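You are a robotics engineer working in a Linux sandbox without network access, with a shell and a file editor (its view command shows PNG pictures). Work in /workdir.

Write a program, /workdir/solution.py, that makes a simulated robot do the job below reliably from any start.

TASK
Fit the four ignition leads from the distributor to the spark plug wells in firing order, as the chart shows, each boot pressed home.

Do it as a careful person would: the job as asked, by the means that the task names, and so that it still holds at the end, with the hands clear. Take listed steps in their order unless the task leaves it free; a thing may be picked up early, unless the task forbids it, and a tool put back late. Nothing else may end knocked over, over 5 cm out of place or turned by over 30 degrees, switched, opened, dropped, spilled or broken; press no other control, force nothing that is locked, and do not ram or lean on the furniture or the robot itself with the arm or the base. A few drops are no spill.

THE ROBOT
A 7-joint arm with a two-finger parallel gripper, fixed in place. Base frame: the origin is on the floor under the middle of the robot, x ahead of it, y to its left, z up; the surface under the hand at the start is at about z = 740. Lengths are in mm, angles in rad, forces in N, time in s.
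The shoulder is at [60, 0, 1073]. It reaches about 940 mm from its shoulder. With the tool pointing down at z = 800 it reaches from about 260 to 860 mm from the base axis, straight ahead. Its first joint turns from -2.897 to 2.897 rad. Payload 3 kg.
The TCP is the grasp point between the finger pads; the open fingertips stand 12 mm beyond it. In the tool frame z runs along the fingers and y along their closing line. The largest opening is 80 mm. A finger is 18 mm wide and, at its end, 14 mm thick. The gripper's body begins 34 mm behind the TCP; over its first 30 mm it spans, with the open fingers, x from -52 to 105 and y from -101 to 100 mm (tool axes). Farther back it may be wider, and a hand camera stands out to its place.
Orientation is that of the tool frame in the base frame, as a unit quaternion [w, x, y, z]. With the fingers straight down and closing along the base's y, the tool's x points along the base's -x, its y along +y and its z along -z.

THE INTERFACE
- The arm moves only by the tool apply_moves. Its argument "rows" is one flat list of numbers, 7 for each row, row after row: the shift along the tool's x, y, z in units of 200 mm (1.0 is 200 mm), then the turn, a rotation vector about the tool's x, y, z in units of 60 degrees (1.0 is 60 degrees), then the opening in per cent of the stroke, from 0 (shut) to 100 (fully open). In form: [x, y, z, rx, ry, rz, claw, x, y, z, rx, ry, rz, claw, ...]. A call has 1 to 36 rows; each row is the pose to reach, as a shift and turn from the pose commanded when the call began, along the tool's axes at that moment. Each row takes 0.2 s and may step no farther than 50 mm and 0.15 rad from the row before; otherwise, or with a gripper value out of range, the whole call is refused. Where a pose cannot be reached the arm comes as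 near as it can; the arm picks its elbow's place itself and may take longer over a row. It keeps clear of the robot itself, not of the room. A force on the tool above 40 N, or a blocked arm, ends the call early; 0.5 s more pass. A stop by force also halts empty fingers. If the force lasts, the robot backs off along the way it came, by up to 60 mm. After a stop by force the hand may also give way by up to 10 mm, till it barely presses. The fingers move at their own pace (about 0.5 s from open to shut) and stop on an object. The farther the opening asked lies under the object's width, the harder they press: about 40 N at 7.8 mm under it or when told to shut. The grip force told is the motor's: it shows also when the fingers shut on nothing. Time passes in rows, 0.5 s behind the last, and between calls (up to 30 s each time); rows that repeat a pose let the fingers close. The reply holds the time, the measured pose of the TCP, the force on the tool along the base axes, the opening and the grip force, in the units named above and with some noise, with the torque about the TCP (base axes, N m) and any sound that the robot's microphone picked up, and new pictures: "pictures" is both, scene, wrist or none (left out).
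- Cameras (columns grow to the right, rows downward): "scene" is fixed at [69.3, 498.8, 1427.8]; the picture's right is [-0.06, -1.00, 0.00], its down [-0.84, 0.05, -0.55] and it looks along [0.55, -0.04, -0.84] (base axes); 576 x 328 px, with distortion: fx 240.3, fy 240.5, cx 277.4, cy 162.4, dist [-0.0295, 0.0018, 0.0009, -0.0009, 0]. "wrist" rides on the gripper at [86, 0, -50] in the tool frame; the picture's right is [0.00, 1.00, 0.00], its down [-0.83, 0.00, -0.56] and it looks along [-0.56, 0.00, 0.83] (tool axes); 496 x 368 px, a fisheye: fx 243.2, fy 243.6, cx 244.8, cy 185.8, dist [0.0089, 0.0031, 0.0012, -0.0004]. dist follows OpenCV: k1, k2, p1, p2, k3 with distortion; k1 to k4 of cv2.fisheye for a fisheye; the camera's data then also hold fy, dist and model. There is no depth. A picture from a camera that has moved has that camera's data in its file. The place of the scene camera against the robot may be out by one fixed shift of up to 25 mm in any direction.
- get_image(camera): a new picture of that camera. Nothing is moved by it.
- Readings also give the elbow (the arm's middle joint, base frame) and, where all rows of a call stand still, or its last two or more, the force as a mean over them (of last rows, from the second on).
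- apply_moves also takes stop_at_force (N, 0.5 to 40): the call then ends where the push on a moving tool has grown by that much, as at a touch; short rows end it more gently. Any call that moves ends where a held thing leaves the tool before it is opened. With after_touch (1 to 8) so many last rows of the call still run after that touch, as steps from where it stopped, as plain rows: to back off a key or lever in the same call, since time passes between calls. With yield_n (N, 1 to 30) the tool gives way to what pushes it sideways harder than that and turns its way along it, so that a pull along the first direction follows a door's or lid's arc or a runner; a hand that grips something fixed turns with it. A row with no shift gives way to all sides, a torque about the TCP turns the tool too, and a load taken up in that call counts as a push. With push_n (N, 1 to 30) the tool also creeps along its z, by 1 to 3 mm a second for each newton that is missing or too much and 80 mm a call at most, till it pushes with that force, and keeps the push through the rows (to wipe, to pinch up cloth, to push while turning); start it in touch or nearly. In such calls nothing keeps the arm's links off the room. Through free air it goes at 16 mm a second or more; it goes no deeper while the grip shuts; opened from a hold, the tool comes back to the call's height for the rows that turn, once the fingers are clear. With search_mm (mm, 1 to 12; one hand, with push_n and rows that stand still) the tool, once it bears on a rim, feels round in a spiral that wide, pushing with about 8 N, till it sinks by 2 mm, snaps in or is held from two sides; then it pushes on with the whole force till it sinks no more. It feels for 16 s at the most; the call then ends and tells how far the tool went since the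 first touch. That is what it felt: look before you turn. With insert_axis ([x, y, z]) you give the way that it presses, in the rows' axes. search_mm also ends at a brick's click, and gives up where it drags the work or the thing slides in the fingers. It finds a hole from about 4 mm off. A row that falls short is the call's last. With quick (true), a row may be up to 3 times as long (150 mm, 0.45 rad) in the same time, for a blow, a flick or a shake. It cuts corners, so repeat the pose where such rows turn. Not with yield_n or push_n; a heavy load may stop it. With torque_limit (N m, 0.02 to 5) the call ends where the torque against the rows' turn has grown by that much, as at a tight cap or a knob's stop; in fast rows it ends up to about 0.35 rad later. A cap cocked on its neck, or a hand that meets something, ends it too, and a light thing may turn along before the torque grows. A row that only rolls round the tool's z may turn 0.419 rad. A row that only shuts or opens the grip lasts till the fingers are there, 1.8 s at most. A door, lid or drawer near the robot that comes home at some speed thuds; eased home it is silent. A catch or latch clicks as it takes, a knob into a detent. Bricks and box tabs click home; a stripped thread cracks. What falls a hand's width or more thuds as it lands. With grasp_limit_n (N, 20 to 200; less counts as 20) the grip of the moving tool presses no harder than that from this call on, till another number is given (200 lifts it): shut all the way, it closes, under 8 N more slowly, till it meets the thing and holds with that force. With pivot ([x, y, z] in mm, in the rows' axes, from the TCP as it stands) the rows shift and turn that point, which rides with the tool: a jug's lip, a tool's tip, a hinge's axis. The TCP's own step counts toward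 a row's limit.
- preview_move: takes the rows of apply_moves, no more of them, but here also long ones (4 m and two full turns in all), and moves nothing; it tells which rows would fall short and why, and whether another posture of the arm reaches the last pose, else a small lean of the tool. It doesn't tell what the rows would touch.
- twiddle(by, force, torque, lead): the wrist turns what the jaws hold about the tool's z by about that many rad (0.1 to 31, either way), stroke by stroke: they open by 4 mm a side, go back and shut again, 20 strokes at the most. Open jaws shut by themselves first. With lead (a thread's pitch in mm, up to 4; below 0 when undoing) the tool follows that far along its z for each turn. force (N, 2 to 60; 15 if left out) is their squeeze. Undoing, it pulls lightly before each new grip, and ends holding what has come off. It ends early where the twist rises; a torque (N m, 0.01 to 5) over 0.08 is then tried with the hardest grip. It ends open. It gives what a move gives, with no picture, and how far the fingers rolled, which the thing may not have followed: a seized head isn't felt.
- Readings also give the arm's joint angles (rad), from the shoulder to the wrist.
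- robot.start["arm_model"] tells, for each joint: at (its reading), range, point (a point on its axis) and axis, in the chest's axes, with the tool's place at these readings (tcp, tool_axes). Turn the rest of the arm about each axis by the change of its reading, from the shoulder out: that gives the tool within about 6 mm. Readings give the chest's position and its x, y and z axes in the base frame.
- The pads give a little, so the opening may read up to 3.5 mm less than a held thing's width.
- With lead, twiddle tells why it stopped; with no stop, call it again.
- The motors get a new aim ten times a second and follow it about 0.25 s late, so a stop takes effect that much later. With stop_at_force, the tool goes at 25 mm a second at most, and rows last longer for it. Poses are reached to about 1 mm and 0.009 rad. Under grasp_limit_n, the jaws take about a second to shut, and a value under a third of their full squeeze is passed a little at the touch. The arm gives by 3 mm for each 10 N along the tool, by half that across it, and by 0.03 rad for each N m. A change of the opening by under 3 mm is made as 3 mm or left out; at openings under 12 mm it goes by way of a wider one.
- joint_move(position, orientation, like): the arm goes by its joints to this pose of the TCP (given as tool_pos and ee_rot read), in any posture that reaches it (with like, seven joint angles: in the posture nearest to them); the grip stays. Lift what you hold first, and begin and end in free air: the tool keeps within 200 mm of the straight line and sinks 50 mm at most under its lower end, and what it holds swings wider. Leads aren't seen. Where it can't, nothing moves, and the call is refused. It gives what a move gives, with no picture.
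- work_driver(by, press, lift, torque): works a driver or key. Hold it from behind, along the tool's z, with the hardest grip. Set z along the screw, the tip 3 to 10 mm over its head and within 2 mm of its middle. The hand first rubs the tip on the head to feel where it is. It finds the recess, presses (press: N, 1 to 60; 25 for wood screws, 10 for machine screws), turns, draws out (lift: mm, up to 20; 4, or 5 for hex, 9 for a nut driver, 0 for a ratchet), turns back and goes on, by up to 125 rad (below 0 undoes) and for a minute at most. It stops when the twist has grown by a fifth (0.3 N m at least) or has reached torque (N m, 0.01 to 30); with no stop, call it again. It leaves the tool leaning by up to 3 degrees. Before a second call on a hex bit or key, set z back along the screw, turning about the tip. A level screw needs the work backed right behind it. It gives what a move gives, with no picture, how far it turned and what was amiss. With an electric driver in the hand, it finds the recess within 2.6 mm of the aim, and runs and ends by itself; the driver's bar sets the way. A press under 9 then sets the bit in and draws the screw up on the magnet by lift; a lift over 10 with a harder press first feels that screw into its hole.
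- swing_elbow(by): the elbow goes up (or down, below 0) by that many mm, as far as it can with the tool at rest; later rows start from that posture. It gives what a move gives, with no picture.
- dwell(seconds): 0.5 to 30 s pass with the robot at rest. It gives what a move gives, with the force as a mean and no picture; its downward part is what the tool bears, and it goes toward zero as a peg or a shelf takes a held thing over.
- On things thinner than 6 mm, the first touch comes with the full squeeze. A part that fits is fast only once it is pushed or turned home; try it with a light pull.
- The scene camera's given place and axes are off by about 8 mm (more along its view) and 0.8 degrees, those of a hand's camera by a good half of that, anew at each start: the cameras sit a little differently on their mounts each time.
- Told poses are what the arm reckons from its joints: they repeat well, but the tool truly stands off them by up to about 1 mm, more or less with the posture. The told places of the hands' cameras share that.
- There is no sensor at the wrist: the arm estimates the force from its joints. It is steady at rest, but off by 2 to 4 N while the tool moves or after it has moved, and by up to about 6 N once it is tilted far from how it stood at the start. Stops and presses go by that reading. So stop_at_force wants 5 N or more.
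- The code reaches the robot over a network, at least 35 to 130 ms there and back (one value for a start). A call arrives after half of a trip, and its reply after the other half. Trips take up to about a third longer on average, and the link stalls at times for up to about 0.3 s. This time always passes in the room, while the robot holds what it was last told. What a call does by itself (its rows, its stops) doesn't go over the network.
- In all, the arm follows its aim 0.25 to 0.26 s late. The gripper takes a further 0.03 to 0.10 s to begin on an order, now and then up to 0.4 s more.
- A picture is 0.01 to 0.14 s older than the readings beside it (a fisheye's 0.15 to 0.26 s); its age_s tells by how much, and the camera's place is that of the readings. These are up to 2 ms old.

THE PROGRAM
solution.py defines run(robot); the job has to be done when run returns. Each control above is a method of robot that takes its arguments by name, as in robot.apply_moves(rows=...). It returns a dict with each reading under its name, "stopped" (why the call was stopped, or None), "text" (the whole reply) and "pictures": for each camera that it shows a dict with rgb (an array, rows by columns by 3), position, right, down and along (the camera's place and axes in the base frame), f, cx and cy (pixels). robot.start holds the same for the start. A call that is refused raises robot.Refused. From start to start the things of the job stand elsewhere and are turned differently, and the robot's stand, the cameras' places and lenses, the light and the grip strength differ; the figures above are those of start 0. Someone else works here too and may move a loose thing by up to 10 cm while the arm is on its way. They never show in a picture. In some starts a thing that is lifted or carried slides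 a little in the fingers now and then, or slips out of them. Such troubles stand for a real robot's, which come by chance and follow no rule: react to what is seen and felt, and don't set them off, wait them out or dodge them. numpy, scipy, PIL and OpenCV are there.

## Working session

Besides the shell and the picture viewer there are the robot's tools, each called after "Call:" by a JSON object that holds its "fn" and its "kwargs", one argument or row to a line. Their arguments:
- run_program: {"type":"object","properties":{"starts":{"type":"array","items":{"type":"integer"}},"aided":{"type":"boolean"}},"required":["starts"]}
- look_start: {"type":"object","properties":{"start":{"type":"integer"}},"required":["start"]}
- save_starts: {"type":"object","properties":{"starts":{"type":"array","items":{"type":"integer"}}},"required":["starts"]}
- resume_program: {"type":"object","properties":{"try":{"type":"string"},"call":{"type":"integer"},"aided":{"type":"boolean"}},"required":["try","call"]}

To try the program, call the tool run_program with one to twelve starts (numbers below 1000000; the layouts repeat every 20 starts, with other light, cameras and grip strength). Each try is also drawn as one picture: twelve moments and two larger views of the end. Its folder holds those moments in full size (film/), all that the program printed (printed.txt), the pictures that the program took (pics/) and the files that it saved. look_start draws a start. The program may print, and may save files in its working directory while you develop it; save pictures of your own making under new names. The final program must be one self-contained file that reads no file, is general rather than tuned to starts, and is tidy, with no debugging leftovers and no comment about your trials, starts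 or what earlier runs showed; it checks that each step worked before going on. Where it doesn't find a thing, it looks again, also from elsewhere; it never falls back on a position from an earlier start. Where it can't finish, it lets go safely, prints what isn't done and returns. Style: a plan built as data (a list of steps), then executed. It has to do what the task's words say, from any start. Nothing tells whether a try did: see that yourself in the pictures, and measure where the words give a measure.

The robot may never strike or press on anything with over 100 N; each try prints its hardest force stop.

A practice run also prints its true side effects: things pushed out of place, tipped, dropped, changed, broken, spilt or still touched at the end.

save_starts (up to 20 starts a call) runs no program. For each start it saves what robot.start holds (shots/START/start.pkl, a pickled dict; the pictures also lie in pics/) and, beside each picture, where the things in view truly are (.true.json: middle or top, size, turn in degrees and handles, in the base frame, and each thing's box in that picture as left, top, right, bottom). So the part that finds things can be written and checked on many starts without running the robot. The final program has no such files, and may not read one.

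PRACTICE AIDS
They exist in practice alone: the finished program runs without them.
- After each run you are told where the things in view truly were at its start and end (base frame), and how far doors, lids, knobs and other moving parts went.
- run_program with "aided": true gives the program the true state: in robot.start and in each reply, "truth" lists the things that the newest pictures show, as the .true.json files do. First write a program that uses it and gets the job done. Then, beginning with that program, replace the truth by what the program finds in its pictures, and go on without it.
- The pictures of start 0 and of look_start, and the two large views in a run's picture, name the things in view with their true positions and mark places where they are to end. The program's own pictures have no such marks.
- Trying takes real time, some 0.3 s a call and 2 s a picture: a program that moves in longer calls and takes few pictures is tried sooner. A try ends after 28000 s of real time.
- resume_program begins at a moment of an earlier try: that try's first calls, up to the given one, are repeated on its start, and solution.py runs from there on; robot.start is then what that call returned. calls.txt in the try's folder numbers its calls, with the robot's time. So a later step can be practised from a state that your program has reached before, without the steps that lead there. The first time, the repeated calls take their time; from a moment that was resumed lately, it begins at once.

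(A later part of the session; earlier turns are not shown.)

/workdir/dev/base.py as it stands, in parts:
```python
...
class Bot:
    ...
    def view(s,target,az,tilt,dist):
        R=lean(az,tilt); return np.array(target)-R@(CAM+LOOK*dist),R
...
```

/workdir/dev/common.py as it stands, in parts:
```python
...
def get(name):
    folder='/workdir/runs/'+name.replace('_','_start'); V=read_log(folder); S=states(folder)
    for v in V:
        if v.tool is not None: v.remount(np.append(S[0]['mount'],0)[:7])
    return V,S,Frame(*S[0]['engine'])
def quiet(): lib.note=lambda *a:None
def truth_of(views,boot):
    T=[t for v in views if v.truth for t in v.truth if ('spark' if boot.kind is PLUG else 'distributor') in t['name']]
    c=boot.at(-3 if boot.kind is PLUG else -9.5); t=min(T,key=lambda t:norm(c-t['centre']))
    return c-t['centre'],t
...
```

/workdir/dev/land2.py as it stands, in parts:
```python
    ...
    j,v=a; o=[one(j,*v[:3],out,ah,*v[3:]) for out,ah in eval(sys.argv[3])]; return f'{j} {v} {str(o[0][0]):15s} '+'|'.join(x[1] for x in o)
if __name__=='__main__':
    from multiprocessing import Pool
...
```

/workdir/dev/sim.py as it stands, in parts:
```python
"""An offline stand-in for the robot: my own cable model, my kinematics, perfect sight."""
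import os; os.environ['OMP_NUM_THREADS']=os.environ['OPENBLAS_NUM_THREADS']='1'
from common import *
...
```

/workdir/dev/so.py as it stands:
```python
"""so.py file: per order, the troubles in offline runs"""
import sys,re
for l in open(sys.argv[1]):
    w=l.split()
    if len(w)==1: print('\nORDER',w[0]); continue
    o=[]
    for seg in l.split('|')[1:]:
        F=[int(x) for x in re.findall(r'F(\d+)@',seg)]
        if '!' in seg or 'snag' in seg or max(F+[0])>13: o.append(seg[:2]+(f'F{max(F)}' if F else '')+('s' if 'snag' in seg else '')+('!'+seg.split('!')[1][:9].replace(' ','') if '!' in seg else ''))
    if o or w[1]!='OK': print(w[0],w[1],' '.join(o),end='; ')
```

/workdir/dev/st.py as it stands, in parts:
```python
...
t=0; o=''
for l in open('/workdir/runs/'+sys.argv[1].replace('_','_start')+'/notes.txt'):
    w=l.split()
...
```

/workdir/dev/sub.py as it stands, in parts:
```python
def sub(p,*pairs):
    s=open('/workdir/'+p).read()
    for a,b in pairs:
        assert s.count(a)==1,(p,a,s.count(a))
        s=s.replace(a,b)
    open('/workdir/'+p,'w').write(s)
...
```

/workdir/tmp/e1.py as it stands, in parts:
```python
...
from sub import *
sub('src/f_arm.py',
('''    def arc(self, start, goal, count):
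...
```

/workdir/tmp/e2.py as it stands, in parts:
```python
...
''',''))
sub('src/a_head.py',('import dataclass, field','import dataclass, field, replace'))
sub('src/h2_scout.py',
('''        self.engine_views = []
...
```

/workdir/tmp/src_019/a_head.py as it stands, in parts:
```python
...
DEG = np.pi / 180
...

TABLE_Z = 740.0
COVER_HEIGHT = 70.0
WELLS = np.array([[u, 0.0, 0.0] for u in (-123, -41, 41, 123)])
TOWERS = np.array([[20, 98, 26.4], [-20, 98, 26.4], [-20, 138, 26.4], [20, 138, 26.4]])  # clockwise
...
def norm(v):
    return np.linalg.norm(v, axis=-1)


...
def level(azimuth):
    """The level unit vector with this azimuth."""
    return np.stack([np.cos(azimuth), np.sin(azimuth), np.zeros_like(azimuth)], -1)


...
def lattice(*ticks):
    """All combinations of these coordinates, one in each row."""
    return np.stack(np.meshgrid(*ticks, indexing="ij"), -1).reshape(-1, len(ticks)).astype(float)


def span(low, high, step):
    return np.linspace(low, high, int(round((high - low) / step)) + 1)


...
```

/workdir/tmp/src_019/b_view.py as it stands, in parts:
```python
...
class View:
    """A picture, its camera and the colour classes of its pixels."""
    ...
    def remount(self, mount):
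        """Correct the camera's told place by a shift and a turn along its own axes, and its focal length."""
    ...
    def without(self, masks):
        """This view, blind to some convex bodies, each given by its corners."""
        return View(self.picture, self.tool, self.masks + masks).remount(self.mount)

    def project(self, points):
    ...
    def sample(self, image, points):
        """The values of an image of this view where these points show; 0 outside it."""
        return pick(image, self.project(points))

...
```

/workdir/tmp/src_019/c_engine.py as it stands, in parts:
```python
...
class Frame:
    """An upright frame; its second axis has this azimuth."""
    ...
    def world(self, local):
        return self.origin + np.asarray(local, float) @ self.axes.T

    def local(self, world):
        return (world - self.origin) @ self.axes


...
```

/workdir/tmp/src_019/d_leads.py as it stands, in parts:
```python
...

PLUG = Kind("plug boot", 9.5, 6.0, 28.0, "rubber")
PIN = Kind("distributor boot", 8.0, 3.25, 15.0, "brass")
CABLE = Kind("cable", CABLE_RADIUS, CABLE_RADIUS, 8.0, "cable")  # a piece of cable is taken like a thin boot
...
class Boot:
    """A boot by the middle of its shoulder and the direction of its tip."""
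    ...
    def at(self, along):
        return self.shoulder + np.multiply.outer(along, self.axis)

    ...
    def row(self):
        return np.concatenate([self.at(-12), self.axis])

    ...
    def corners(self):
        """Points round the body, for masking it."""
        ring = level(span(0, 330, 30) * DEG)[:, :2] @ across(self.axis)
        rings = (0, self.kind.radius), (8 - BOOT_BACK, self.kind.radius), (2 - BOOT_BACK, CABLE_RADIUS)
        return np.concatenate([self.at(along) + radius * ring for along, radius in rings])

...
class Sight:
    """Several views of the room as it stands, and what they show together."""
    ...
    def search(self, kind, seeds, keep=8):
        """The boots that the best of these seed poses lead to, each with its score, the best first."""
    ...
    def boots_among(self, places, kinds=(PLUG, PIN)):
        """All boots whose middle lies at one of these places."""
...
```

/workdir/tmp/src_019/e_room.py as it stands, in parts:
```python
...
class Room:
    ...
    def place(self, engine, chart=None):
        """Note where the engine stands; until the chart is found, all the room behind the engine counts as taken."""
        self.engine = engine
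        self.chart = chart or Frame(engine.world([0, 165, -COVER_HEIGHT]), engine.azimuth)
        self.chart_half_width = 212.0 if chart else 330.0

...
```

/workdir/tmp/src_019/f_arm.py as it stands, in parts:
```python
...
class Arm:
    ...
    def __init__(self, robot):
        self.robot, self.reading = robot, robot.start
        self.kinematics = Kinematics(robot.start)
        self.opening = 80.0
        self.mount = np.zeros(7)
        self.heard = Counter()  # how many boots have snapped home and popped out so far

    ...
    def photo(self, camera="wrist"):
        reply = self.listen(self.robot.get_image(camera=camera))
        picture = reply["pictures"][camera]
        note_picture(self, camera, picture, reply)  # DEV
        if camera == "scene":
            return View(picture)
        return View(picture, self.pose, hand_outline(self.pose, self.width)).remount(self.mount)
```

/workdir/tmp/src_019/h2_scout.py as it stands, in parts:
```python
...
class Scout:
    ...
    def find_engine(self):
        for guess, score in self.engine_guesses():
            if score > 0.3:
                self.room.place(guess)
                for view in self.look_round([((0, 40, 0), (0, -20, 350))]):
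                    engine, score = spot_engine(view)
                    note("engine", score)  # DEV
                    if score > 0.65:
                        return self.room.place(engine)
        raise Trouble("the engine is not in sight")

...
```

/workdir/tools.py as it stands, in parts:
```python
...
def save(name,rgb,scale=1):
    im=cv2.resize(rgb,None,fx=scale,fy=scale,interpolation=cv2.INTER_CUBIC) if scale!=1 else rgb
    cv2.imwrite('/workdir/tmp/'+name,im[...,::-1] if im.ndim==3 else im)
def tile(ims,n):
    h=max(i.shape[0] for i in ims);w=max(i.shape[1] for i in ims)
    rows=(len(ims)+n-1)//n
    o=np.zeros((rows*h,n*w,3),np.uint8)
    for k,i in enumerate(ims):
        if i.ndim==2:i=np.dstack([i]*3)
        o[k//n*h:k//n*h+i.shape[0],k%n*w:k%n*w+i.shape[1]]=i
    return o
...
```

View /workdir/tmp/v.png

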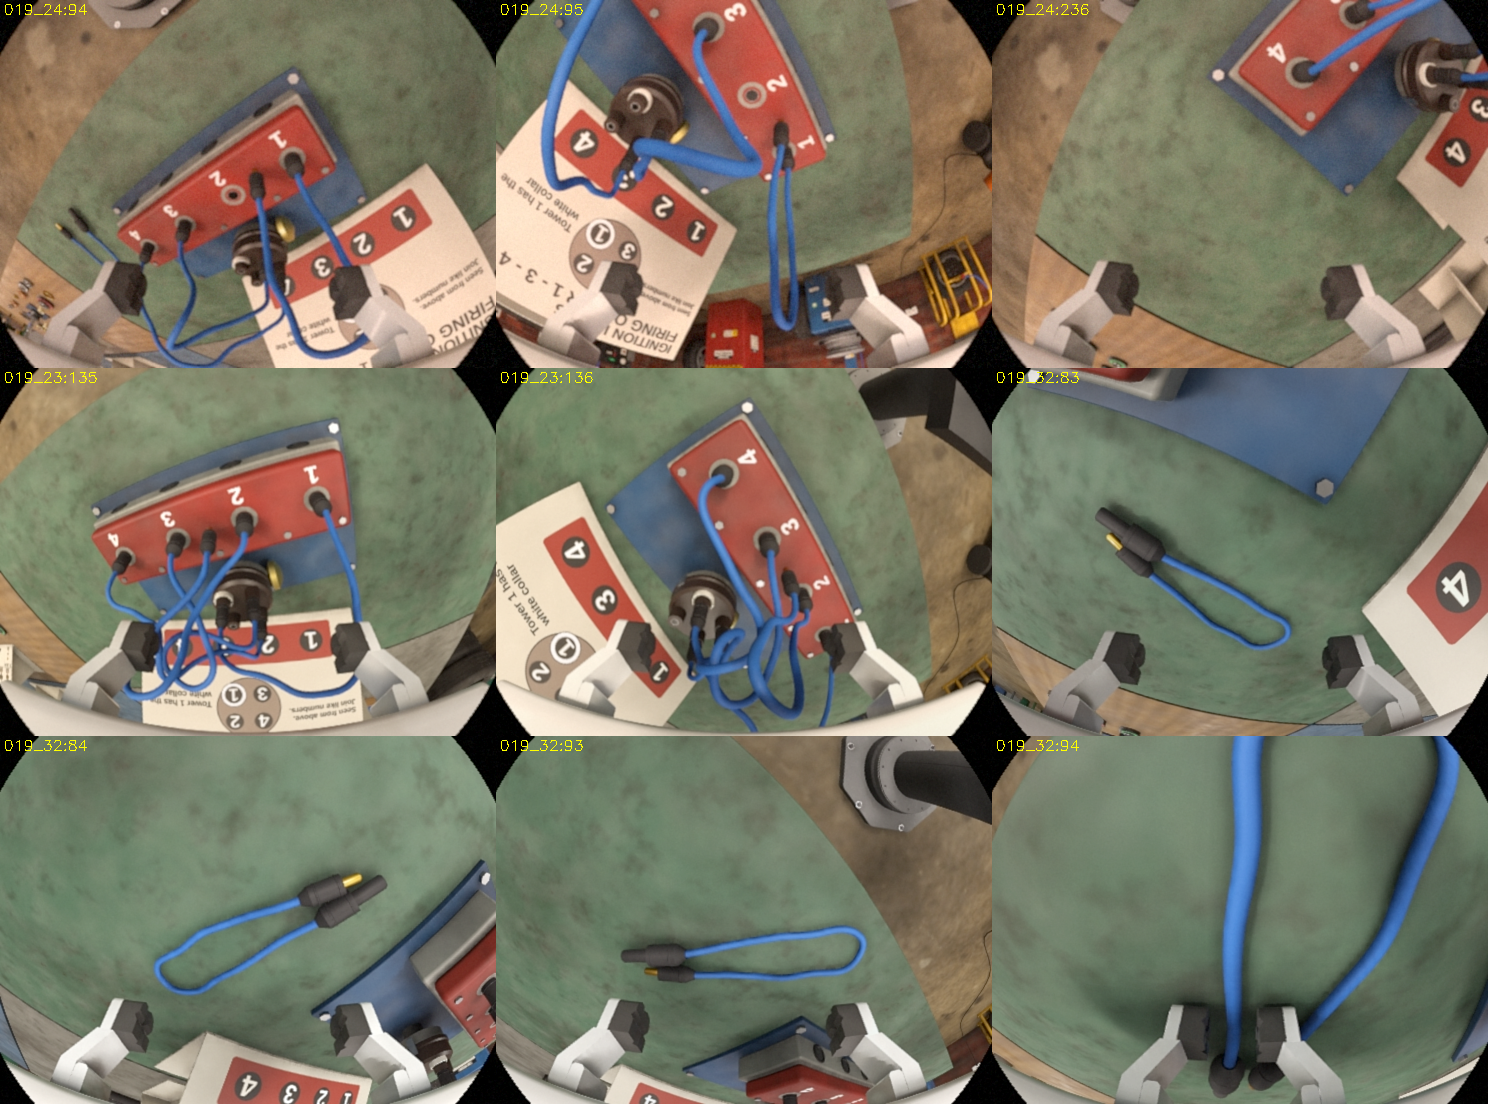

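```bash
cd /workdir; sed -n 140,340p src/d_leads.py; sed -n '/def colours\|cached_property/,$p' src/b_view.py
```

```text
    def trust(self, view, points):
        """How much a view tells about these points: nothing if they are hidden, less from afar."""
        eye = self.engine.local(view.position)
        ray = self.engine.local(points) - eye + 1e-6
        weight = view.sample(view.seen, points) * np.minimum(1, 300 / norm(ray)) ** 2
        for box in (((-158, -45, -80), (158, 45, -2)), ((-33, 85, -80), (33, 151, 9))):
            near, far = np.sort((np.array(box).reshape(2, *[1] * (ray.ndim - 1), 3) - eye) / ray, 0)
            weight = weight * (np.maximum(near.max(-1), 0) > np.minimum(far.min(-1), 1))
        return weight

    def vote(self, colour, points, doubt=0.3, along=None):
        """The share of the views that show this colour class at each point, or on a line along a direction."""
        weights = [self.trust(view, points) for view in self.views]
        if along is not None:
            weights = [weight * ramp(norm(np.cross(along, unit(points - view.position))), 0.1, 0.6)
                       for view, weight in zip(self.views, weights)]
        votes = sum(w * view.sample(getattr(view, colour), points) for view, w in zip(self.views, weights))
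        return votes / (sum(weights) + doubt)

    def boot_match(self, kind, rows):
        """How well (up to 1) a boot shows in each of these poses, given as its middle and axis."""
        axis = unit(rows[:, 3:])
        shoulder = rows[:, :3] + 12 * axis
        radius, length = kind.radius, kind.tip_length
        terms = (("rubber", lattice((-25, -14, -3), (-0.7 * radius, 0.7 * radius)), 0.3),
                 (kind.tip_colour, lattice(length * np.array([0.35, 0.6, 0.82]), [0]), 0.2),
                 ("cable", lattice((-37, -43), [0]), 0.25),
                 ("rubber", lattice((-20, -7), (-radius - 3.5, radius + 3.5)), -0.11),
                 ("rubber", np.concatenate([lattice([length / 2], (-kind.tip_radius - 5, kind.tip_radius + 5)),
                                            lattice([length + 5], (-2, 2))]), -0.14))
        totals, weights = np.zeros((len(terms), len(rows))), np.full((len(terms), len(rows)), 0.2)
        for view in self.views:
            toward = unit(view.position - shoulder)
            side, facing = np.cross(toward, axis), np.sum(toward * axis, 1)[:, None]
            trust = self.trust(view, rows[:, :3])[:, None]
            for index, (colour, pattern, share) in enumerate(terms):
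                evidence = 2 * getattr(view, colour) - view.seen + view.cable * (share > 0 and colour != "cable")
                along = pattern[:, 0]
                points = shoulder[:, None] + pattern[:, :1] * axis[:, None] + pattern[:, 1:] * unit(side)[:, None]
                beyond = np.maximum(along, -26 - along)
                peeping = ramp(beyond * norm(side)[:, None] - radius * np.abs(facing), -1, 2)
                weight = trust * np.where((beyond > 0) & (along * facing < 0), peeping, 1)
                totals[index] += (weight * view.sample(evidence, points)).mean(1)
                weights[index] += weight.mean(1)
        sunk = -solid_gap(self.engine.local(shoulder + length * axis))
        return [share for _, _, share in terms] @ (totals / weights) + 0.05 * ramp(sunk, -4, -1.5) - 0.35 * ramp(sunk, 1, 9)

    def search(self, kind, seeds, keep=8):
        """The boots that the best of these seed poses lead to, each with its score, the best first."""
        random = np.random.default_rng(0)
        rows = seeds[np.argsort(-self.boot_match(kind, seeds))[:keep]]
        for size in np.geomspace(4, 0.7, 7):
            moves = random.normal(size=(60, 6)) * np.repeat([size, size / 22], 3) * (np.arange(60) > 0)[:, None]
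            tried = rows[:, None] + moves
            values = self.boot_match(kind, tried.reshape(-1, 6)).reshape(len(rows), -1)
            rows, scores = tried[np.arange(len(rows)), values.argmax(1)], values.max(1)
        return [(boot_of(kind, rows[index]), scores[index]) for index in np.argsort(-scores)]

    def seeds_among(self, places, axes):
        """The poses, at these places and with these axes, that show rubber with a cable behind it."""
        places = places[self.vote("rubber", places) > 0.55]
        seeds = np.hstack([np.repeat(places, len(axes), 0), np.tile(axes, (len(places), 1))])
        return seeds[self.vote("cable", seeds[:, :3] - 28 * seeds[:, 3:]) > 0.4]

    def boots_among(self, places, kinds=(PLUG, PIN)):
        """All boots whose middle lies at one of these places."""
        seeds, found = self.seeds_among(places, directions(160)), []
        for kind in kinds if len(seeds) else ():
            scores = self.boot_match(kind, seeds)
            while scores.max() > 0.3:
                near = norm(seeds[:, :3] - seeds[scores.argmax(), :3]) < 17
                found.append(self.search(kind, seeds[near], keep=6)[0])
                scores[near] = 0
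        boots = []
        for boot, score in sorted(found, key=lambda pair: -pair[1]):
            if score > 0.55 and all(norm(boot.balls()[:, None, :3] - other.balls()[:, :3]).min() > 7 for other in boots):
                boots.append(boot)
                note("    found", boot.kind.name, self.engine.local(boot.shoulder), boot.axis @ self.engine.axes, score)  # DEV
        return [self.laid_flat(self.refine(boot)) for boot in boots]

    def leads_among(self, places):
        """All leads that have a boot at one of these places; boots are paired by the cable that shows between them."""
        boots, leads = self.boots_among(places), []
        pairs = [Lead({PLUG: plug, PIN: pin}, self.trace(plug, pin)) for plug, pin in permutations(boots, 2)
                 if plug.kind is PLUG and pin.kind is PIN and norm(plug.tail - pin.tail) < CABLE_LENGTH - 40]
        note("    pairs", [(round(norm(lead.line[0] - lead.line[-1])), round(self.support(lead), 2)) for lead in pairs])  # DEV
        for lead in sorted(pairs, key=self.support, reverse=True):
            if self.support(lead) > LEAST_SUPPORT and all(boot in boots for boot in lead.boots.values()):
                boots = [boot for boot in boots if boot not in lead.boots.values()]
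                leads.append(lead)
        return leads + [Lead({boot.kind: boot}, self.trace(boot)) for boot in boots if self.is_clear(boot)]

    def is_clear(self, boot):
        return self.search(boot.kind, boot.row[None])[0][1] > 0.66

    def support(self, lead):
        """How well a lead's line follows a cable from boot to boot, without gaps or kinks."""
        votes = self.vote("ridge", np.linspace(lead.line[:-1], lead.line[1:], 3, endpoint=False))
        kinks = np.sum(np.diff(lead.line, 2, axis=0) ** 2) / TRACE_STEP ** 2
        gap = norm(lead.line[-1] - list(lead.boots.values())[-1].tail)
        return (votes.mean() + votes.min()) / 2 - kinks / 15 - gap / 100

    def laid_flat(self, boot):
        """A boot that all but lies on the table is taken to lie on it."""
        middle, height = boot.at(-12), self.engine.origin[2] - COVER_HEIGHT + boot.kind.radius
        if abs(boot.axis[2]) > 0.11 or middle[2] > height + 4.5:
            return boot
        return boot_of(boot.kind, np.array([*middle[:2], height, *boot.axis[:2], 0]))

    def refine(self, boot, stiffness=0.25):
        """Fit a boot's outline to the edges in the views; stiffness holds it to its pose so far."""

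        def moved(x):
            return boot_of(boot.kind, boot.row + x / [1, 1, 1, 25, 25, 25])

        def misfit(x):
            errors = [weight * np.sum((view.project(outline(moved(x), view)[0]) - pixels) * normals, 1)
                      for view, pixels, normals, weight in edges]
            return np.concatenate(errors + [stiffness * x])

        x = np.zeros(6)
        for reach in (2.6, 1.8, 1.3):
            edges = []
            for view in self.views:
                points, outward, usable = outline(moved(x), view)
                pixels, normals, strength = nearest_edges(view, points, outward, reach)
                edges.append((view, pixels, normals, usable * strength * (self.trust(view, points) > 0.3)))
            x = least_squares(misfit, x, loss="soft_l1", f_scale=0.4).x
        return moved(x)

    def standout(self, seat, other_boots):
        """How far a boot stands out of its seat, told by where its cable begins."""
        rises, total = span(-3, seat.kind.tip_length - 2, 0.25), 0
        for view in self.views:
            toward = unit(view.position - seat.tail)
            points = seat.at(-BOOT_BACK - rises[:, None] - span(-4, 4, 0.5)) + CABLE_RADIUS * unit(toward * [1, 1, 0])
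            open_sight = other_boots(points[:, ::8, None] + span(15, 90, 5)[:, None] * toward).min((1, 2)) > 0
            weight = open_sight * self.trust(view, points).min(1) * ramp(norm(toward[:2]), 0.25, 0.6)
            total = total + weight * ramp(view.sample(view.cable, points) @ np.sign(span(-4, 4, 0.5)) / 8, 0.3, 1)
        note("    standout", seat.kind.name, rises[total.argmax()], total.max())  # DEV
        return max(rises[total.argmax()], 0) if total.max() > 0.3 else 0

    def presence(self, boot):
        """How well (up to 2) rubber, with a cable coming out of it, shows where this boot should be."""
        body, cable = boot.at(span(-30, -14, 4)), boot.at(span(-46, -38, 4))
        terms = (("rubber", body, 1), ("cable", body, 0.5), ("cable", cable, 1))
        return sum(share * self.vote(colour, points, 0.01).mean() for colour, points, share in terms)

    def trace(self, boot, other=None):
        """Follow the cable from a boot, toward its other boot if that is known; gives its centre line."""
        bends = np.concatenate([[[0, 0]]] + [size * level(span(0, 315, 45) * DEG + size)[:, :2] for size in (0.17, 0.4)])
        lines, headings, scores = boot.tail[None, None], -boot.axis[None], np.zeros(1)
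        for remaining in span(CABLE_LENGTH - TRACE_STEP, 0, -TRACE_STEP):
            first, second = across(headings)
            tried = unit(headings[:, None] + bends[:, :1] * first[:, None] + bends[:, 1:] * second[:, None])
            points = lines[:, -1:] + TRACE_STEP * tried
            gains = self.vote("ridge", points, 0.8, tried) - 0.5 * norm(bends) ** 2
            gains -= ramp(self.engine.local(points)[..., 2] + COVER_HEIGHT, 3, -2)
            if other is not None:
                lead_in = min(remaining, 12)
                gains -= np.maximum(norm(points - other.at(-BOOT_BACK - lead_in)) - remaining + lead_in - 8, 0) / 10
            totals = (scores[:, None] + gains).ravel()
            order = np.argsort(-totals)
            order = order[np.sort(np.unique(points.reshape(-1, 3)[order] // 2.5, axis=0, return_index=True)[1])][:120]
            lines = np.concatenate([lines[order // len(bends)], points.reshape(-1, 1, 3)[order]], 1)
            headings, scores = tried.reshape(-1, 3)[order], totals[order]
        return lines[0]


def outline(boot, view):
    """Points on a boot's outline in a view, the outward direction at each, and which of them can show."""
    kind, axis = boot.kind, boot.axis
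    toward = unit(view.position - boot.shoulder)
    side = unit(np.cross(axis, toward))
    front = np.cross(side, axis)
    facing, broadside = toward @ axis, toward @ front
    along = np.concatenate([np.linspace(-23, -3, 7), np.linspace(3, kind.tip_length - 4, 7), [-37]])
    radii = np.repeat([kind.radius, kind.tip_radius, CABLE_RADIUS], [7, 7, 1])[:, None]
    beyond = np.where(along > 0, along, -26 - along)
    behind_body = (along * facing < 0) & (radii[:, 0] < kind.radius)
    usable = ~behind_body | (beyond * broadside > kind.radius * abs(facing))
    end_on = unit(boot.tip - view.position) @ axis
    onward = axis * np.sqrt(1 - end_on ** 2) + front * end_on
    ends = [boot.at(kind.tip_length - 3) + (kind.tip_radius - 3) * np.sign(end_on) * front + 3 * onward,
            boot.tail + CABLE_RADIUS * front,
            boot.shoulder + (kind.tip_radius if facing > 0 else kind.radius) * front]
    end_use = [2.0 * (facing > -0.8), 2.0 * (-0.9 < facing < 0.6), 2.0 * (kind is PIN and abs(facing) < 0.8)]
    return (np.concatenate([boot.at(along) + radii * side, boot.at(along) - radii * side, ends]),
            np.array([side] * len(along) + [-side] * len(along) + [onward, onward, onward]),
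            np.concatenate([usable, usable, end_use]))


def nearest_edges(view, points, outward, reach):
    """The strongest edge within reach (mm) of each point, the normal in the picture, and its strength."""
    pixels = view.project(points)
    per_mm = view.project(points + outward) - pixels
    normals = unit(per_mm)
    width = np.maximum(reach * norm(per_mm), 1.5)[:, None] * span(-1, 1, 0.05)
    line = pixels[:, None] + width[..., None] * normals[:, None]
    contrast = norm(pick(view.opponent, line + 0.8 * normals[:, None]) - pick(view.opponent, line - 0.8 * normals[:, None]))
    best = contrast.argmax(1)
    @cached_property
    def colour(self):
        return cv2.GaussianBlur(np.asarray(self.picture["rgb"], np.float32), (0, 0), 0.6)

    @cached_property
    def shares(self):
        """The shares of red, green and blue in each pixel."""
        lifted = self.colour + 6
        return np.moveaxis(lifted / lifted.sum(-1, keepdims=True), -1, 0)

    @cached_property
    def seen(self):
        """1 where the picture shows neither a masked body nor the lens's rim."""
        rows, columns = np.indices(self.colour.shape[:2])
        mask = np.ones(rows.shape, np.uint8)
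        if self.tool is not None:
            mask[np.hypot(columns - self.middle[0], rows - self.middle[1]) > 1.07 * self.focal[0]] = 0
        for corners in self.masks:
            cv2.fillConvexPoly(mask, cv2.convexHull(self.project(corners).round().astype(np.int32)), 0)
        return cv2.erode(mask, np.ones((5, 5), np.uint8), borderValue=0).astype(np.float32)

    @cached_property
    def red(self):
        r, g, _ = self.shares
        return ramp(r - g, 0.17, 0.3) * self.seen

    @cached_property
    def blue(self):
        r, g, b = self.shares
        return ramp(b - np.maximum(r, g), 0.03, 0.11) * self.seen

    @cached_property
    def green(self):
        r, g, b = self.shares
        return ramp(g - (r + b) / 2, 0.02, 0.04) * ramp(g - np.maximum(r, b), -0.03, 0) * self.seen

    @cached_property
    def cable(self):
        r, g, b = self.shares
        return ramp(b - np.maximum(r, g), 0.09, 0.19) * self.seen

    @cached_property
    def ridge(self):
        """Like cable, but highest along the middle of a thin stripe."""
        fine, wide = (cv2.GaussianBlur(self.cable, (0, 0), sigma) for sigma in (1.5, 9))
        return 1.4 * fine * (1 - 0.7 * wide)

    @cached_property
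    def opponent(self):
        """Brightness and two colour differences, for finding edges."""
        mix = np.array([[1 / 3, 1 / 3, 1 / 3], [-1.25, 2.5, -1.25], [0.8, 0, -0.8]], np.float32)
        return cv2.GaussianBlur(self.colour, (0, 0), 0.6) @ mix.T

    @cached_property
    def brass(self):
        """Yellow to red, as brass mirrors the cover that it stands on."""
        r, g, b = self.shares
        return ramp(r - b, 0.1, 0.18) * ramp(r - g, -0.02, 0.03) * self.seen

    @cached_property
    def rubber(self):
        r, g, b = self.shares
        grey = ramp(np.abs(g - (r + b) / 2), 0.048, 0.018) * ramp(np.abs(r - b - 0.04), 0.14, 0.07)
        return grey * ramp(self.colour.max(-1), 115, 80) * self.seen


def pick(image, pixels):
    """Interpolate an image at any array of pixel places."""
    flat = pixels.reshape(-1, 2).astype(np.float32)
    count = len(flat)
    sheet = np.concatenate([flat, np.zeros((1024 - count % 1024, 2), np.float32)]).reshape(-1, 1024, 2)
    values = cv2.remap(image, sheet, None, cv2.INTER_LINEAR)
    return values.reshape((-1,) + image.shape[2:])[:count].reshape(pixels.shape[:-1] + image.shape[2:])


def hand_outline(pose, opening):
    """Convex parts of what the wrist camera sees of the hand."""
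    gap = opening / 2
    parts = [lattice((-60, 22), (y, y + 21), (-70, -29)) for y in range(-105, 105, 21)]
    for side in (-1, 1):
        pad = lattice((-10, 10), side * np.array([gap - 1, gap + 15]), (-8, 13))
        root = lattice((-12, 12), side * np.array([gap + 8, gap + 29]), (-40, -24))
        parts += [pad, root, np.concatenate([pad[pad[:, 2] < 0], root[root[:, 2] > -30]])]
    return [pose[0] + part @ pose[1].T for part in parts]
```

```bash
cd /workdir/dev; sed -n 1,52p ../src/b_view.py; cat > col.py <<'E'
from common import *
for d in sorted(glob.glob('/workdir/runs/019_start*'))+sorted(glob.glob('/workdir/runs/018_start*')):
    name=d.split('/')[-1].replace('start',''); V,S,E=get(name)
    W=[s for s in S if s['tag']=='watch']
    if not W: continue
    s=W[0]; vs=[v for v in V[s['n']-6:s['n']] if v.tool is not None]
    B=s['leads'][0][0]; plug=Boot(PLUG,*B['plug boot']); pin=Boot(PIN,*B.get('distributor boot',B['plug boot']))
    def c(vs,p): return np.median(np.concatenate([v.sample(v.colour,p)[v.sample(v.seen,p)>.9] for v in vs]),0)
    def f(x): sh=(x+6)/(x+6).sum(); return f'{x.max():3.0f} {sh[0]-sh[2]:5.2f} {sh[1]-(sh[0]+sh[2])/2:6.3f}'
    L=[s for s in S if s['tag']=='loose'][0]; lv=V[L['n']-5:L['n']]; lp=np.concatenate([Boot(PLUG,*b['plug boot']).at(span(-22,-6,4)) for b,_ in L['leads'] if 'plug boot' in b])
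    tab=E.world(lattice(span(-300,300,20),span(-170,-110,20),[-70]))
    print(name.ljust(7),'plug',f(c(vs,plug.at(span(-20,-8,3)))),'pin',f(c(vs,pin.at(span(-18,-6,3)))),'loose',f(c(lv,lp)),'red',f(c(vs,E.world(lattice(span(-150,150,10),(-38,30),[0])))),'tab',f(c(vs,tab)),'cap',f(c(V[3:9],E.world([0,118,10]+30*level(span(0,270,90)*DEG)))),[int(c([v],tab).max()) for v in vs[:4]])
E
python col.py 2>&1 | grep -v Warn
```

```text
# ---------------------------------------------------------------- pictures

class View:
    """A picture, its camera and the colour classes of its pixels."""

    def __init__(self, picture, tool=None, masks=()):
        self.picture, self.tool, self.masks = picture, tool, list(masks)
        self.middle = np.array([picture["cx"], picture["cy"]])
        self.remount(np.zeros(7))

    def remount(self, mount):
        """Correct the camera's told place by a shift and a turn along its own axes, and its focal length."""
        self.mount = mount
        told = np.array([self.picture[name] for name in ("right", "down", "along")], float).T
        self.position = np.array(self.picture["position"], float) + told @ mount[:3]
        self.axes = told @ turn(mount[3:6])
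        self.focal = np.array([self.picture["f"], self.picture.get("fy", self.picture["f"])]) * (1 + mount[6])
        return self

    def without(self, masks):
        """This view, blind to some convex bodies, each given by its corners."""
        return View(self.picture, self.tool, self.masks + masks).remount(self.mount)

    def project(self, points):
        x, y, z = np.moveaxis((points - self.position) @ self.axes, -1, 0)
        k = self.picture.get("dist", np.zeros(5))
        if self.picture.get("model") == "fisheye":
            radius = np.hypot(x, y) + 1e-9
            angle = np.arctan2(radius, z)
            a2 = angle * angle
            scale = angle * (1 + a2 * (k[0] + a2 * (k[1] + a2 * (k[2] + a2 * k[3])))) / radius
        else:
            z = np.maximum(z, 1e-3)
            r2 = np.minimum((x * x + y * y) / (z * z), 3)
            scale = (1 + r2 * (k[0] + r2 * k[1])) / z
        return np.stack([x * scale, y * scale], -1) * self.focal + self.middle

    def sample(self, image, points):
        """The values of an image of this view where these points show; 0 outside it."""
        return pick(image, self.project(points))

    @cached_property
    def colour(self):
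        return cv2.GaussianBlur(np.asarray(self.picture["rgb"], np.float32), (0, 0), 0.6)

    @cached_property
    def shares(self):
        """The shares of red, green and blue in each pixel."""
        lifted = self.colour + 6
        return np.moveaxis(lifted / lifted.sum(-1, keepdims=True), -1, 0)

019_20  plug  44 -0.04 -0.015 pin  32 -0.02 -0.013 loose  50 -0.02  0.003 red 146  0.26 -0.125 tab 108 -0.01  0.060 cap  53  0.04 -0.004 [79, 120, 97, 118]
019_22  plug  44  0.03  0.004 pin  34 -0.00  0.004 loose  52  0.03  0.007 red 149  0.32 -0.124 tab 112  0.02  0.072 cap  59  0.10  0.005 [79, 105, 115, 116]
019_23  plug  45  0.06 -0.019 pin  39  0.06 -0.014 loose  60  0.07  0.003 red 159  0.36 -0.133 tab 107  0.07  0.062 cap  63  0.11 -0.005 [81, 113, 109, 108]
019_24  plug  48  0.10 -0.038 pin  36  0.12 -0.046 loose  54  0.11 -0.023 red 150  0.41 -0.162 tab  93  0.10  0.045 cap  62  0.18 -0.032 [71, 98, 102, 90]
019_25  plug  40  0.02 -0.005 pin  30 -0.00 -0.002 loose  51  0.04  0.004 red 142  0.33 -0.136 tab  99  0.04  0.066 cap  63  0.10 -0.008 [79, 105, 100, 96]
019_26  plug  35 -0.00 -0.007 pin  34 -0.03  0.014 loose  62  0.01 -0.006 red 145  0.31 -0.134 tab 102  0.01  0.058 cap  74  0.07 -0.010 [77, 110, 103, 107]
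019_27  plug  38  0.01 -0.001 pin  31  0.00  0.004 loose  46  0.02  0.000 red 132  0.32 -0.130 tab  93  0.01  0.067 cap  54  0.08 -0.004 [94, 96, 106, 91]
019_29  plug  32  0.02 -0.013 pin  29 -0.00  0.004 loose  44  0.02  0.010 red 127  0.34 -0.136 tab  88  0.02  0.076 cap  52  0.09 -0.001 [74, 103, 82, 87]
019_31  plug  32  0.01 -0.011 pin  29  0.03 -0.021 loose  50  0.05  0.000 red 137  0.35 -0.137 tab  91  0.05  0.071 cap  62  0.11 -0.001 [73, 91, 97, 87]
019_32  plug  43  0.03 -0.015 pin  37  0.04 -0.011 loose  47  0.03 -0.003 red 149  0.33 -0.138 tab 101  0.03  0.060 cap  66  0.09 -0.020 [79, 100, 100, 105]
019_34  plug  46  0.04 -0.018 pin  39  0.07 -0.002 loose  61  0.06  0.002 red 163  0.35 -0.136 tab 112  0.05  0.068 cap  67  0.09  0.000 [91, 113, 120, 109]
019_38  plug  40  0.02 -0.035 pin  40  0.06 -0.010 loose  49  0.07 -0.000 red 157  0.36 -0.136 tab 103  0.06  0.067 cap  71  0.12 -0.004 [78, 103, 106, 104]
018_1   plug  25  0.07 -0.003 pin  34 -0.08  0.069 loose  48  0.05  0.001 red 127  0.35 -0.130 tab  88  0.05  0.070 cap  66  0.13 -0.002 [76, 109, 83, 78]
018_11  plug  44  0.02 -0.028 pin  39  0.06 -0.019 loose  51  0.04 -0.012 red 174  0.36 -0.152 tab 116  0.03  0.053 cap  64  0.10 -0.022 [86, 113, 116, 126]
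018_12  plug  46 -0.02  0.015 pin  35  0.01 -0.020 loose  59  0.03 -0.002 red 155  0.36 -0.151 tab 105  0.02  0.065 cap  72  0.09 -0.016 [114, 109, 100, 77]
018_3   plug  22  0.04 -0.009 pin  18  0.05 -0.013 loose  47  0.03 -0.001 red 121  0.34 -0.139 tab  80  0.03  0.068 cap  60  0.07 -0.003 [72, 81, 80, 83]
018_4   plug  41 -0.03 -0.010 pin  40 -0.03 -0.009 loose  53  0.03 -0.002 red 138  0.32 -0.133 tab  99  0.02  0.063 cap  69  0.08 -0.009 [103, 75, 100, 109]
018_5   plug  30  0.06 -0.022 pin  31  0.06 -0.005 loose  58  0.04 -0.007 red 160  0.35 -0.140 tab 104  0.04  0.060 cap  72  0.12 -0.019 [78, 103, 116, 120]
018_7   plug  35  0.03 -0.006 pin  38 -0.09  0.055 loose  50  0.02  0.005 red 137  0.33 -0.130 tab  97  0.02  0.067 cap  57  0.08 -0.002 [78, 118, 88, 113]
018_9   plug  30  0.03 -0.010 pin  22  0.04 -0.017 loose  47  0.03 -0.012 red 124  0.34 -0.144 tab  83  0.02  0.060 cap  50  0.09 -0.019 [65, 88, 89, 79]
```

```bash
cd /workdir; sed -n 1,75p src/c_engine.py
```

```text
# ---------------------------------------------------------------- finding the engine

@dataclass
class Frame:
    """An upright frame; its second axis has this azimuth."""
    origin: np.ndarray
    azimuth: float

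    @property
    def axes(self):
        return np.column_stack([level(self.azimuth - np.pi / 2), level(self.azimuth), UP])

    def world(self, local):
        return self.origin + np.asarray(local, float) @ self.axes.T

    def local(self, world):
        return (world - self.origin) @ self.axes


def placed(frames, local):
    """Points of a pattern placed in each of many frames, given as rows of x, y, z and azimuth."""
    u, v = level(frames[:, 3] - np.pi / 2)[:, None], level(frames[:, 3])[:, None]
    return frames[:, None, :3] + local[:, :1] * u + local[:, 1:2] * v + local[:, 2:] * UP


def engine_match(view, frames):
    """How well (up to 1) the red cover, its rings and the blue plate show in each of these frames."""
    ring = np.concatenate([well + 12.5 * level(span(0, 300, 60) * DEG) for well in WELLS])
    cover = np.concatenate([lattice((-148, -97, -67, -15, 15, 67, 97, 148), (-36, -10, 18), [0]),
                            lattice(WELLS[:, 0], (22, 37), [0])])
    beside = np.concatenate([lattice(span(-150, 150, 50), (-78, 66), [0]), lattice((-180, 180), (-30, 0, 30), [0])])
    plate = lattice((-165, -125, -85, 85, 125, 165), (110, 150), [-61])
    red, blue = 2 * view.red - view.seen, 2 * view.blue - view.seen
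    terms = ((red, cover, 0.4), (red, ring, -0.15), (red, beside, -0.25), (blue, plate, 0.2))
    return sum(weight * view.sample(image, placed(frames, pattern)).mean(1) for image, pattern, weight in terms)


def climb(score, seeds, steps, rounds=4, keep=12):
    """Maximise a score of rows of numbers by ever finer lattices round the best rows."""
    moves = lattice(*[(-step, 0, step) if step else [0] for step in steps])
    rows = seeds[np.argsort(-score(seeds))[:keep]]
    for size in np.repeat(0.5 ** np.arange(rounds), 2):
        tried = rows[:, None] + size * moves
        values = score(tried.reshape(-1, len(steps))).reshape(len(rows), -1)
        rows, best = tried[np.arange(len(rows)), values.argmax(1)], values.max(1)
    order = np.argsort(-best)
    return rows[order], best[order]


def spot_engine(view):
    """The likeliest engine frame in one picture, and its score."""
    height = TABLE_Z + COVER_HEIGHT
    places = lattice(span(-900, 900, 14), span(-900, 900, 14), [height])
    places = places[view.sample(cv2.dilate(view.red, np.ones((9, 9))), places) > 0.5]
    if not len(places):
        return None, -1.0
    azimuths = span(0, 352, 8) * DEG
    seeds = np.column_stack([np.repeat(places, len(azimuths), 0), np.tile(azimuths, len(places))])
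    rows, scores = climb(lambda frames: engine_match(view, frames), seeds, (8, 8, 0, 4 * DEG), keep=30)
    return Frame(rows[0, :3], rows[0, 3]), scores[0]


def patch(view, image, centre, reach, step):
    """A square of the level plane round a point, as seen from above; rows go along x."""
    ticks = span(-reach, reach, step)
    points = (centre + lattice(ticks, ticks, [0])).reshape(len(ticks), len(ticks), 3)
    return view.sample(image, points), points


def find_ring(view, centre, is_well, reach):
    """The pixel at the middle of the well's or tower's ring near a point; None if it doesn't show."""
    step, size = 0.25, 18.0 if is_well else 7.0
    red, green, _ = np.moveaxis(view.colour, -1, 0)
    image, points = patch(view, red - green if is_well else green, centre, size + reach, step)
```

```bash
cd /workdir && python - <<'E'
import sys; sys.path.insert(0,'dev')
from sub import *
sub('src/a_head.py',("TABLE_Z = 740.0\n","TABLE_Z = 740.0\nTABLE_COLOUR = np.array([86.0, 100.0, 77.0])\n"))
sub('src/c_engine.py',("def patch(view",'''def white_balance(view, engine):
    """The gains for red, green and blue that take the camera's colour cast off the table round the engine."""
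    table = engine.world(np.concatenate([lattice(span(-280, 280, 10), (-130, -110, -90), [-COVER_HEIGHT]),
                                         lattice((-270, -240, 240, 270), span(-60, 160, 10), [-COVER_HEIGHT])]))
    gains = TABLE_COLOUR / np.median(view.sample(view.colour, table)[view.sample(view.seen, table) > 0.9], 0)
    return np.clip(np.nan_to_num(gains / gains.mean(), nan=1), 0.8, 1.25)


def patch(view'''))
sub('src/f_arm.py',("self.mount = np.zeros(7)\n","self.mount, self.gains = np.zeros(7), np.ones(3)  # corrections for the wrist camera\n"),
("        return View(picture, self.pose,","        picture = dict(picture, rgb=(picture[\"rgb\"] * self.gains).astype(np.float32))\n        return View(picture, self.pose,"))
sub('src/h2_scout.py',("                        return self.room.place(engine)","                        self.arm.gains = white_balance(view, engine)\n                        return self.room.place(engine)"))
sub('dev/common.py',("""    for v in V:
        if v.tool is not None: v.remount(np.append(S[0]['mount'],0)[:7])""","""    g=white_balance([v for v in V if v.tag=='find the engine'][-1].without([]),Frame(*S[0]['engine']))
    for v in V:
        if v.tool is not None: v.remount(np.append(S[0]['mount'],0)[:7]); v.picture['rgb']=np.clip(v.picture['rgb']*g+.5,0,255).astype(np.uint8)"""))
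E
python build.py lib; cd dev; cat > fe.py <<'E'
"""fe.py runs: the free end search on logged views"""
import os; os.environ['OMP_NUM_THREADS']=os.environ['OPENBLAS_NUM_THREADS']='1'
from common import *
quiet()
def events(name):
    V,S,E=get(name); d='/workdir/runs/'+name.replace('_','_start'); L=open(d+'/notes.txt').read().split('\n'); pics=[]; first=True
    for l in L:
        w=l.split()
        if not w: continue
        if w[0]=='STEP': pics=[]; first=True
        if w[0]=='pic': pics.append(int(w[1]))
        if w[0]=='free' and first:
            first=False; s=[s for s in S if s['n']>pics[-1] and s['tag']=='watch']
            if s: yield [V[i] for i in pics],s[0],E,pics
def one(name):
    o=[]
    for views,s,E,pics in events(name):
        boots=[Boot(PLUG if 'plug' in k else PIN,*b) for B,_ in s['leads'][:4] for k,b in B.items()]
        seated=[b for b in boots if b.axis[2]==-1]
        T={tuple(t['centre']):t for v in views for t in v.truth or [] if 'distributor' in t['name']}
        T=[np.array(c) for c in T if min(norm(E.local(np.array(c))-TOWERS-[0,0,10]))>6 and abs(E.local(np.array(c))[0])<190]
        if not T: continue
        sight=Sight([v.without([b.corners() for b in seated]) for v in views],E); places=T[-1]+lattice(*[span(-30,30,6)]*3)
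        B=sight.boots_among(places,[PIN])
        b=min(B,key=lambda b:norm(b.at(-9.5)-T[-1]),default=None)
        if b: e,t=truth_of(views,b); o.append(f"{pics[-1]}: {(e@E.axes).round().astype(int).tolist()} t{np.arccos(-b.axis[2])/DEG:.0f}/{t.get('tilt')} s{sight.search(PIN,b.row[None])[0][1]:.2f}".replace(', ',','))
        else: o.append(f'{pics[-1]}: none')
    return name+' '+' | '.join(o)
if __name__=='__main__':
    from multiprocessing import Pool
    with Pool(2) as p:
        for r in p.imap(one,[d.split('/')[-1].replace('start','') for a in sys.argv[1:] for d in sorted(glob.glob(f'/workdir/runs/{a}*'))]): print(r,flush=True)
E
python fe.py 019; python so.py ../tmp/o.out
```

```text
019_20 36: none | 55: [2,0,0] t3/1 s0.61 | 74: [2,0,0] t6/5 s0.68 | 93: [1,1,0] t4/4 s0.67
019_22 26: [0,-2,-1] t6/6 s0.67 | 45: [1,1,0] t90/90 s0.82 | 72: [0,1,0] t90/90 s0.77 | 81: [1,-1,0] t90/90 s0.63 | 102: [0,1,0] t90/90 s0.74 | 131: [-1,-3,-1] t9/12 s0.63 | 140: [0,-1,0] t31/29 s0.63
019_23 30: [0,0,-1] t8/8 s0.68 | 49: [1,0,-2] t119/117 s0.72 | 107: [0,-3,-4] t23/14 s0.65 | 136: [0,0,-1] t3/3 s0.64 | 163: [-1,-1,16] t38/14 s0.59 | 190: [7,-2,8] t14/14 s0.62 | 201: [0,0,-3] t89/90 s0.68
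019_24 26: [1,1,1] t4/3 s0.61 | 45: [1,-2,1] t20/18 s0.65 | 54: [0,0,-2] t22/22 s0.71 | 95: [1,1,1] t8/8 s0.55 | 122: [-4,1,-2] t12/3 s0.64 | 157: [-1,-18,15] t159/10 s0.62 | 198: [0,-3,2] t37/34 s0.70
019_25 26: [0,1,-1] t7/6 s0.73 | 45: [1,0,0] t115/113 s0.80 | 92: [0,0,1] t8/7 s0.72 | 111: none | 138: [-1,1,0] t18/18 s0.78 | 167: [1,0,1] t17/16 s0.75
019_26 26: [0,-1,1] t8/6 s0.69 | 45: [-1,0,-1] t8/7 s0.68 | 74: [0,0,0] t3/3 s0.61 | 103: [1,0,-1] t9/8 s0.74
019_27 36: none | 57: none | 76: [-1,-1,-2] t18/9 s0.57 | 105: [-1,1,0] t7/7 s0.71 | 114: [0,1,0] t15/16 s0.70
019_29 26: [0,-1,-1] t90/90 s0.79 | 37: [0,-2,-1] t90/90 s0.70 | 60: [0,-1,-1] t90/90 s0.73 | 79: [0,1,-1] t11/9 s0.66 | 110: [7,-6,1] t43/46 s0.68 | 119: [-6,-1,-1] t30/40 s0.67 | 148: [0,0,-1] t10/7 s0.67
019_31 26: [0,0,-1] t7/7 s0.68 | 68: [-13,18,-1] t164/8 s0.63 | 95: [0,0,-1] t4/4 s0.65 | 118: [-1,1,-2] t8/8 s0.60 | 147: [-1,-2,-1] t12/6 s0.63
019_32 36: [1,0,-1] t7/6 s0.70 | 55: [1,0,-1] t10/11 s0.74 | 74: [0,0,-1] t7/6 s0.63
019_34 26: [0,0,0] t3/3 s0.70 | 45: [-1,1,-2] t46/50 s0.71 | 66: [-1,0,0] t3/4 s0.64 | 85: [-1,0,0] t5/4 s0.74 | 104: [0,0,0] t7/6 s0.65
019_38 26: [0,-1,-1] t9/9 s0.69 | 45: [-1,-3,-1] t90/90 s0.77 | 64: [0,-2,-7] t76/90 s0.68 | 93: [0,-1,-2] t3/3 s0.65

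ORDER 3412
0 FAIL 4PF14 4DF16!bootisn 4D!leadslip 4DF56!armwass; 3 OK 3PF42!armwass; 10 OK 1DF46s 4PF43!armwass; 12 FAIL 2DF6!fingersd 2D!bootisn 2D!bootisn; 18 OK 3DF24s; 
ORDER 1342
1 FAIL 4DF14!something 4DF50s!fingersd 4DF40!armwass; 0 FAIL 4P!noleadc 4P!noleadc 4P!noleadc; 3 FAIL 3PF51!armwass 3PF45!armwass 4DF49s!armwass 4DF59!armwass 4DF43!armwass; 4 FAIL 1DF46!something 1DF8!fingersd 4DF24s!something 4DF46s!armwass 4DF45s!armwass; 5 OK 3D!bootisn 3D!bootisn; 7 OK 4DF27; 11 OK 3DF21s; 
```

```bash
cd /workdir/dev; ps aux | grep sim.py | grep -v grep | cut -c1-150; wc -l ../tmp/o.out; sed -i 's/abs(E.local(np.array(c))\[0\])<190/abs(E.local(np.array(c))[0])<175 and c[2]>755/' fe.py; cat > t29.py <<'E'
from fe import *
ims=[]
for name,last in(('019_24',95),('019_26',74),('019_23',136)):
  for views,s,E,pics in events(name):
    if pics[-1]!=last: continue
    c=[np.array(t['centre']) for v in views for t in v.truth or [] if 'distributor' in t['name'] and 830<t['centre'][2]<840][-1]
    for kind in (0,1):
      for v in views:
        p=v.project(c); M=np.array([[3,0,3*(40-p[0])],[0,3,3*(30-p[1])]])
        im=(255*(v.picture['rgb']/255.)**.6).astype(np.uint8) if kind==0 else (255*np.dstack([v.brass*.5,v.rubber,v.cable])).astype(np.uint8)
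        ims.append(cv2.warpAffine(im,M,(240,180),flags=cv2.INTER_CUBIC))
tools.save('v.png',tools.tile(ims,6))
E
python t29.py
```

```text
35 ../tmp/o.out
```

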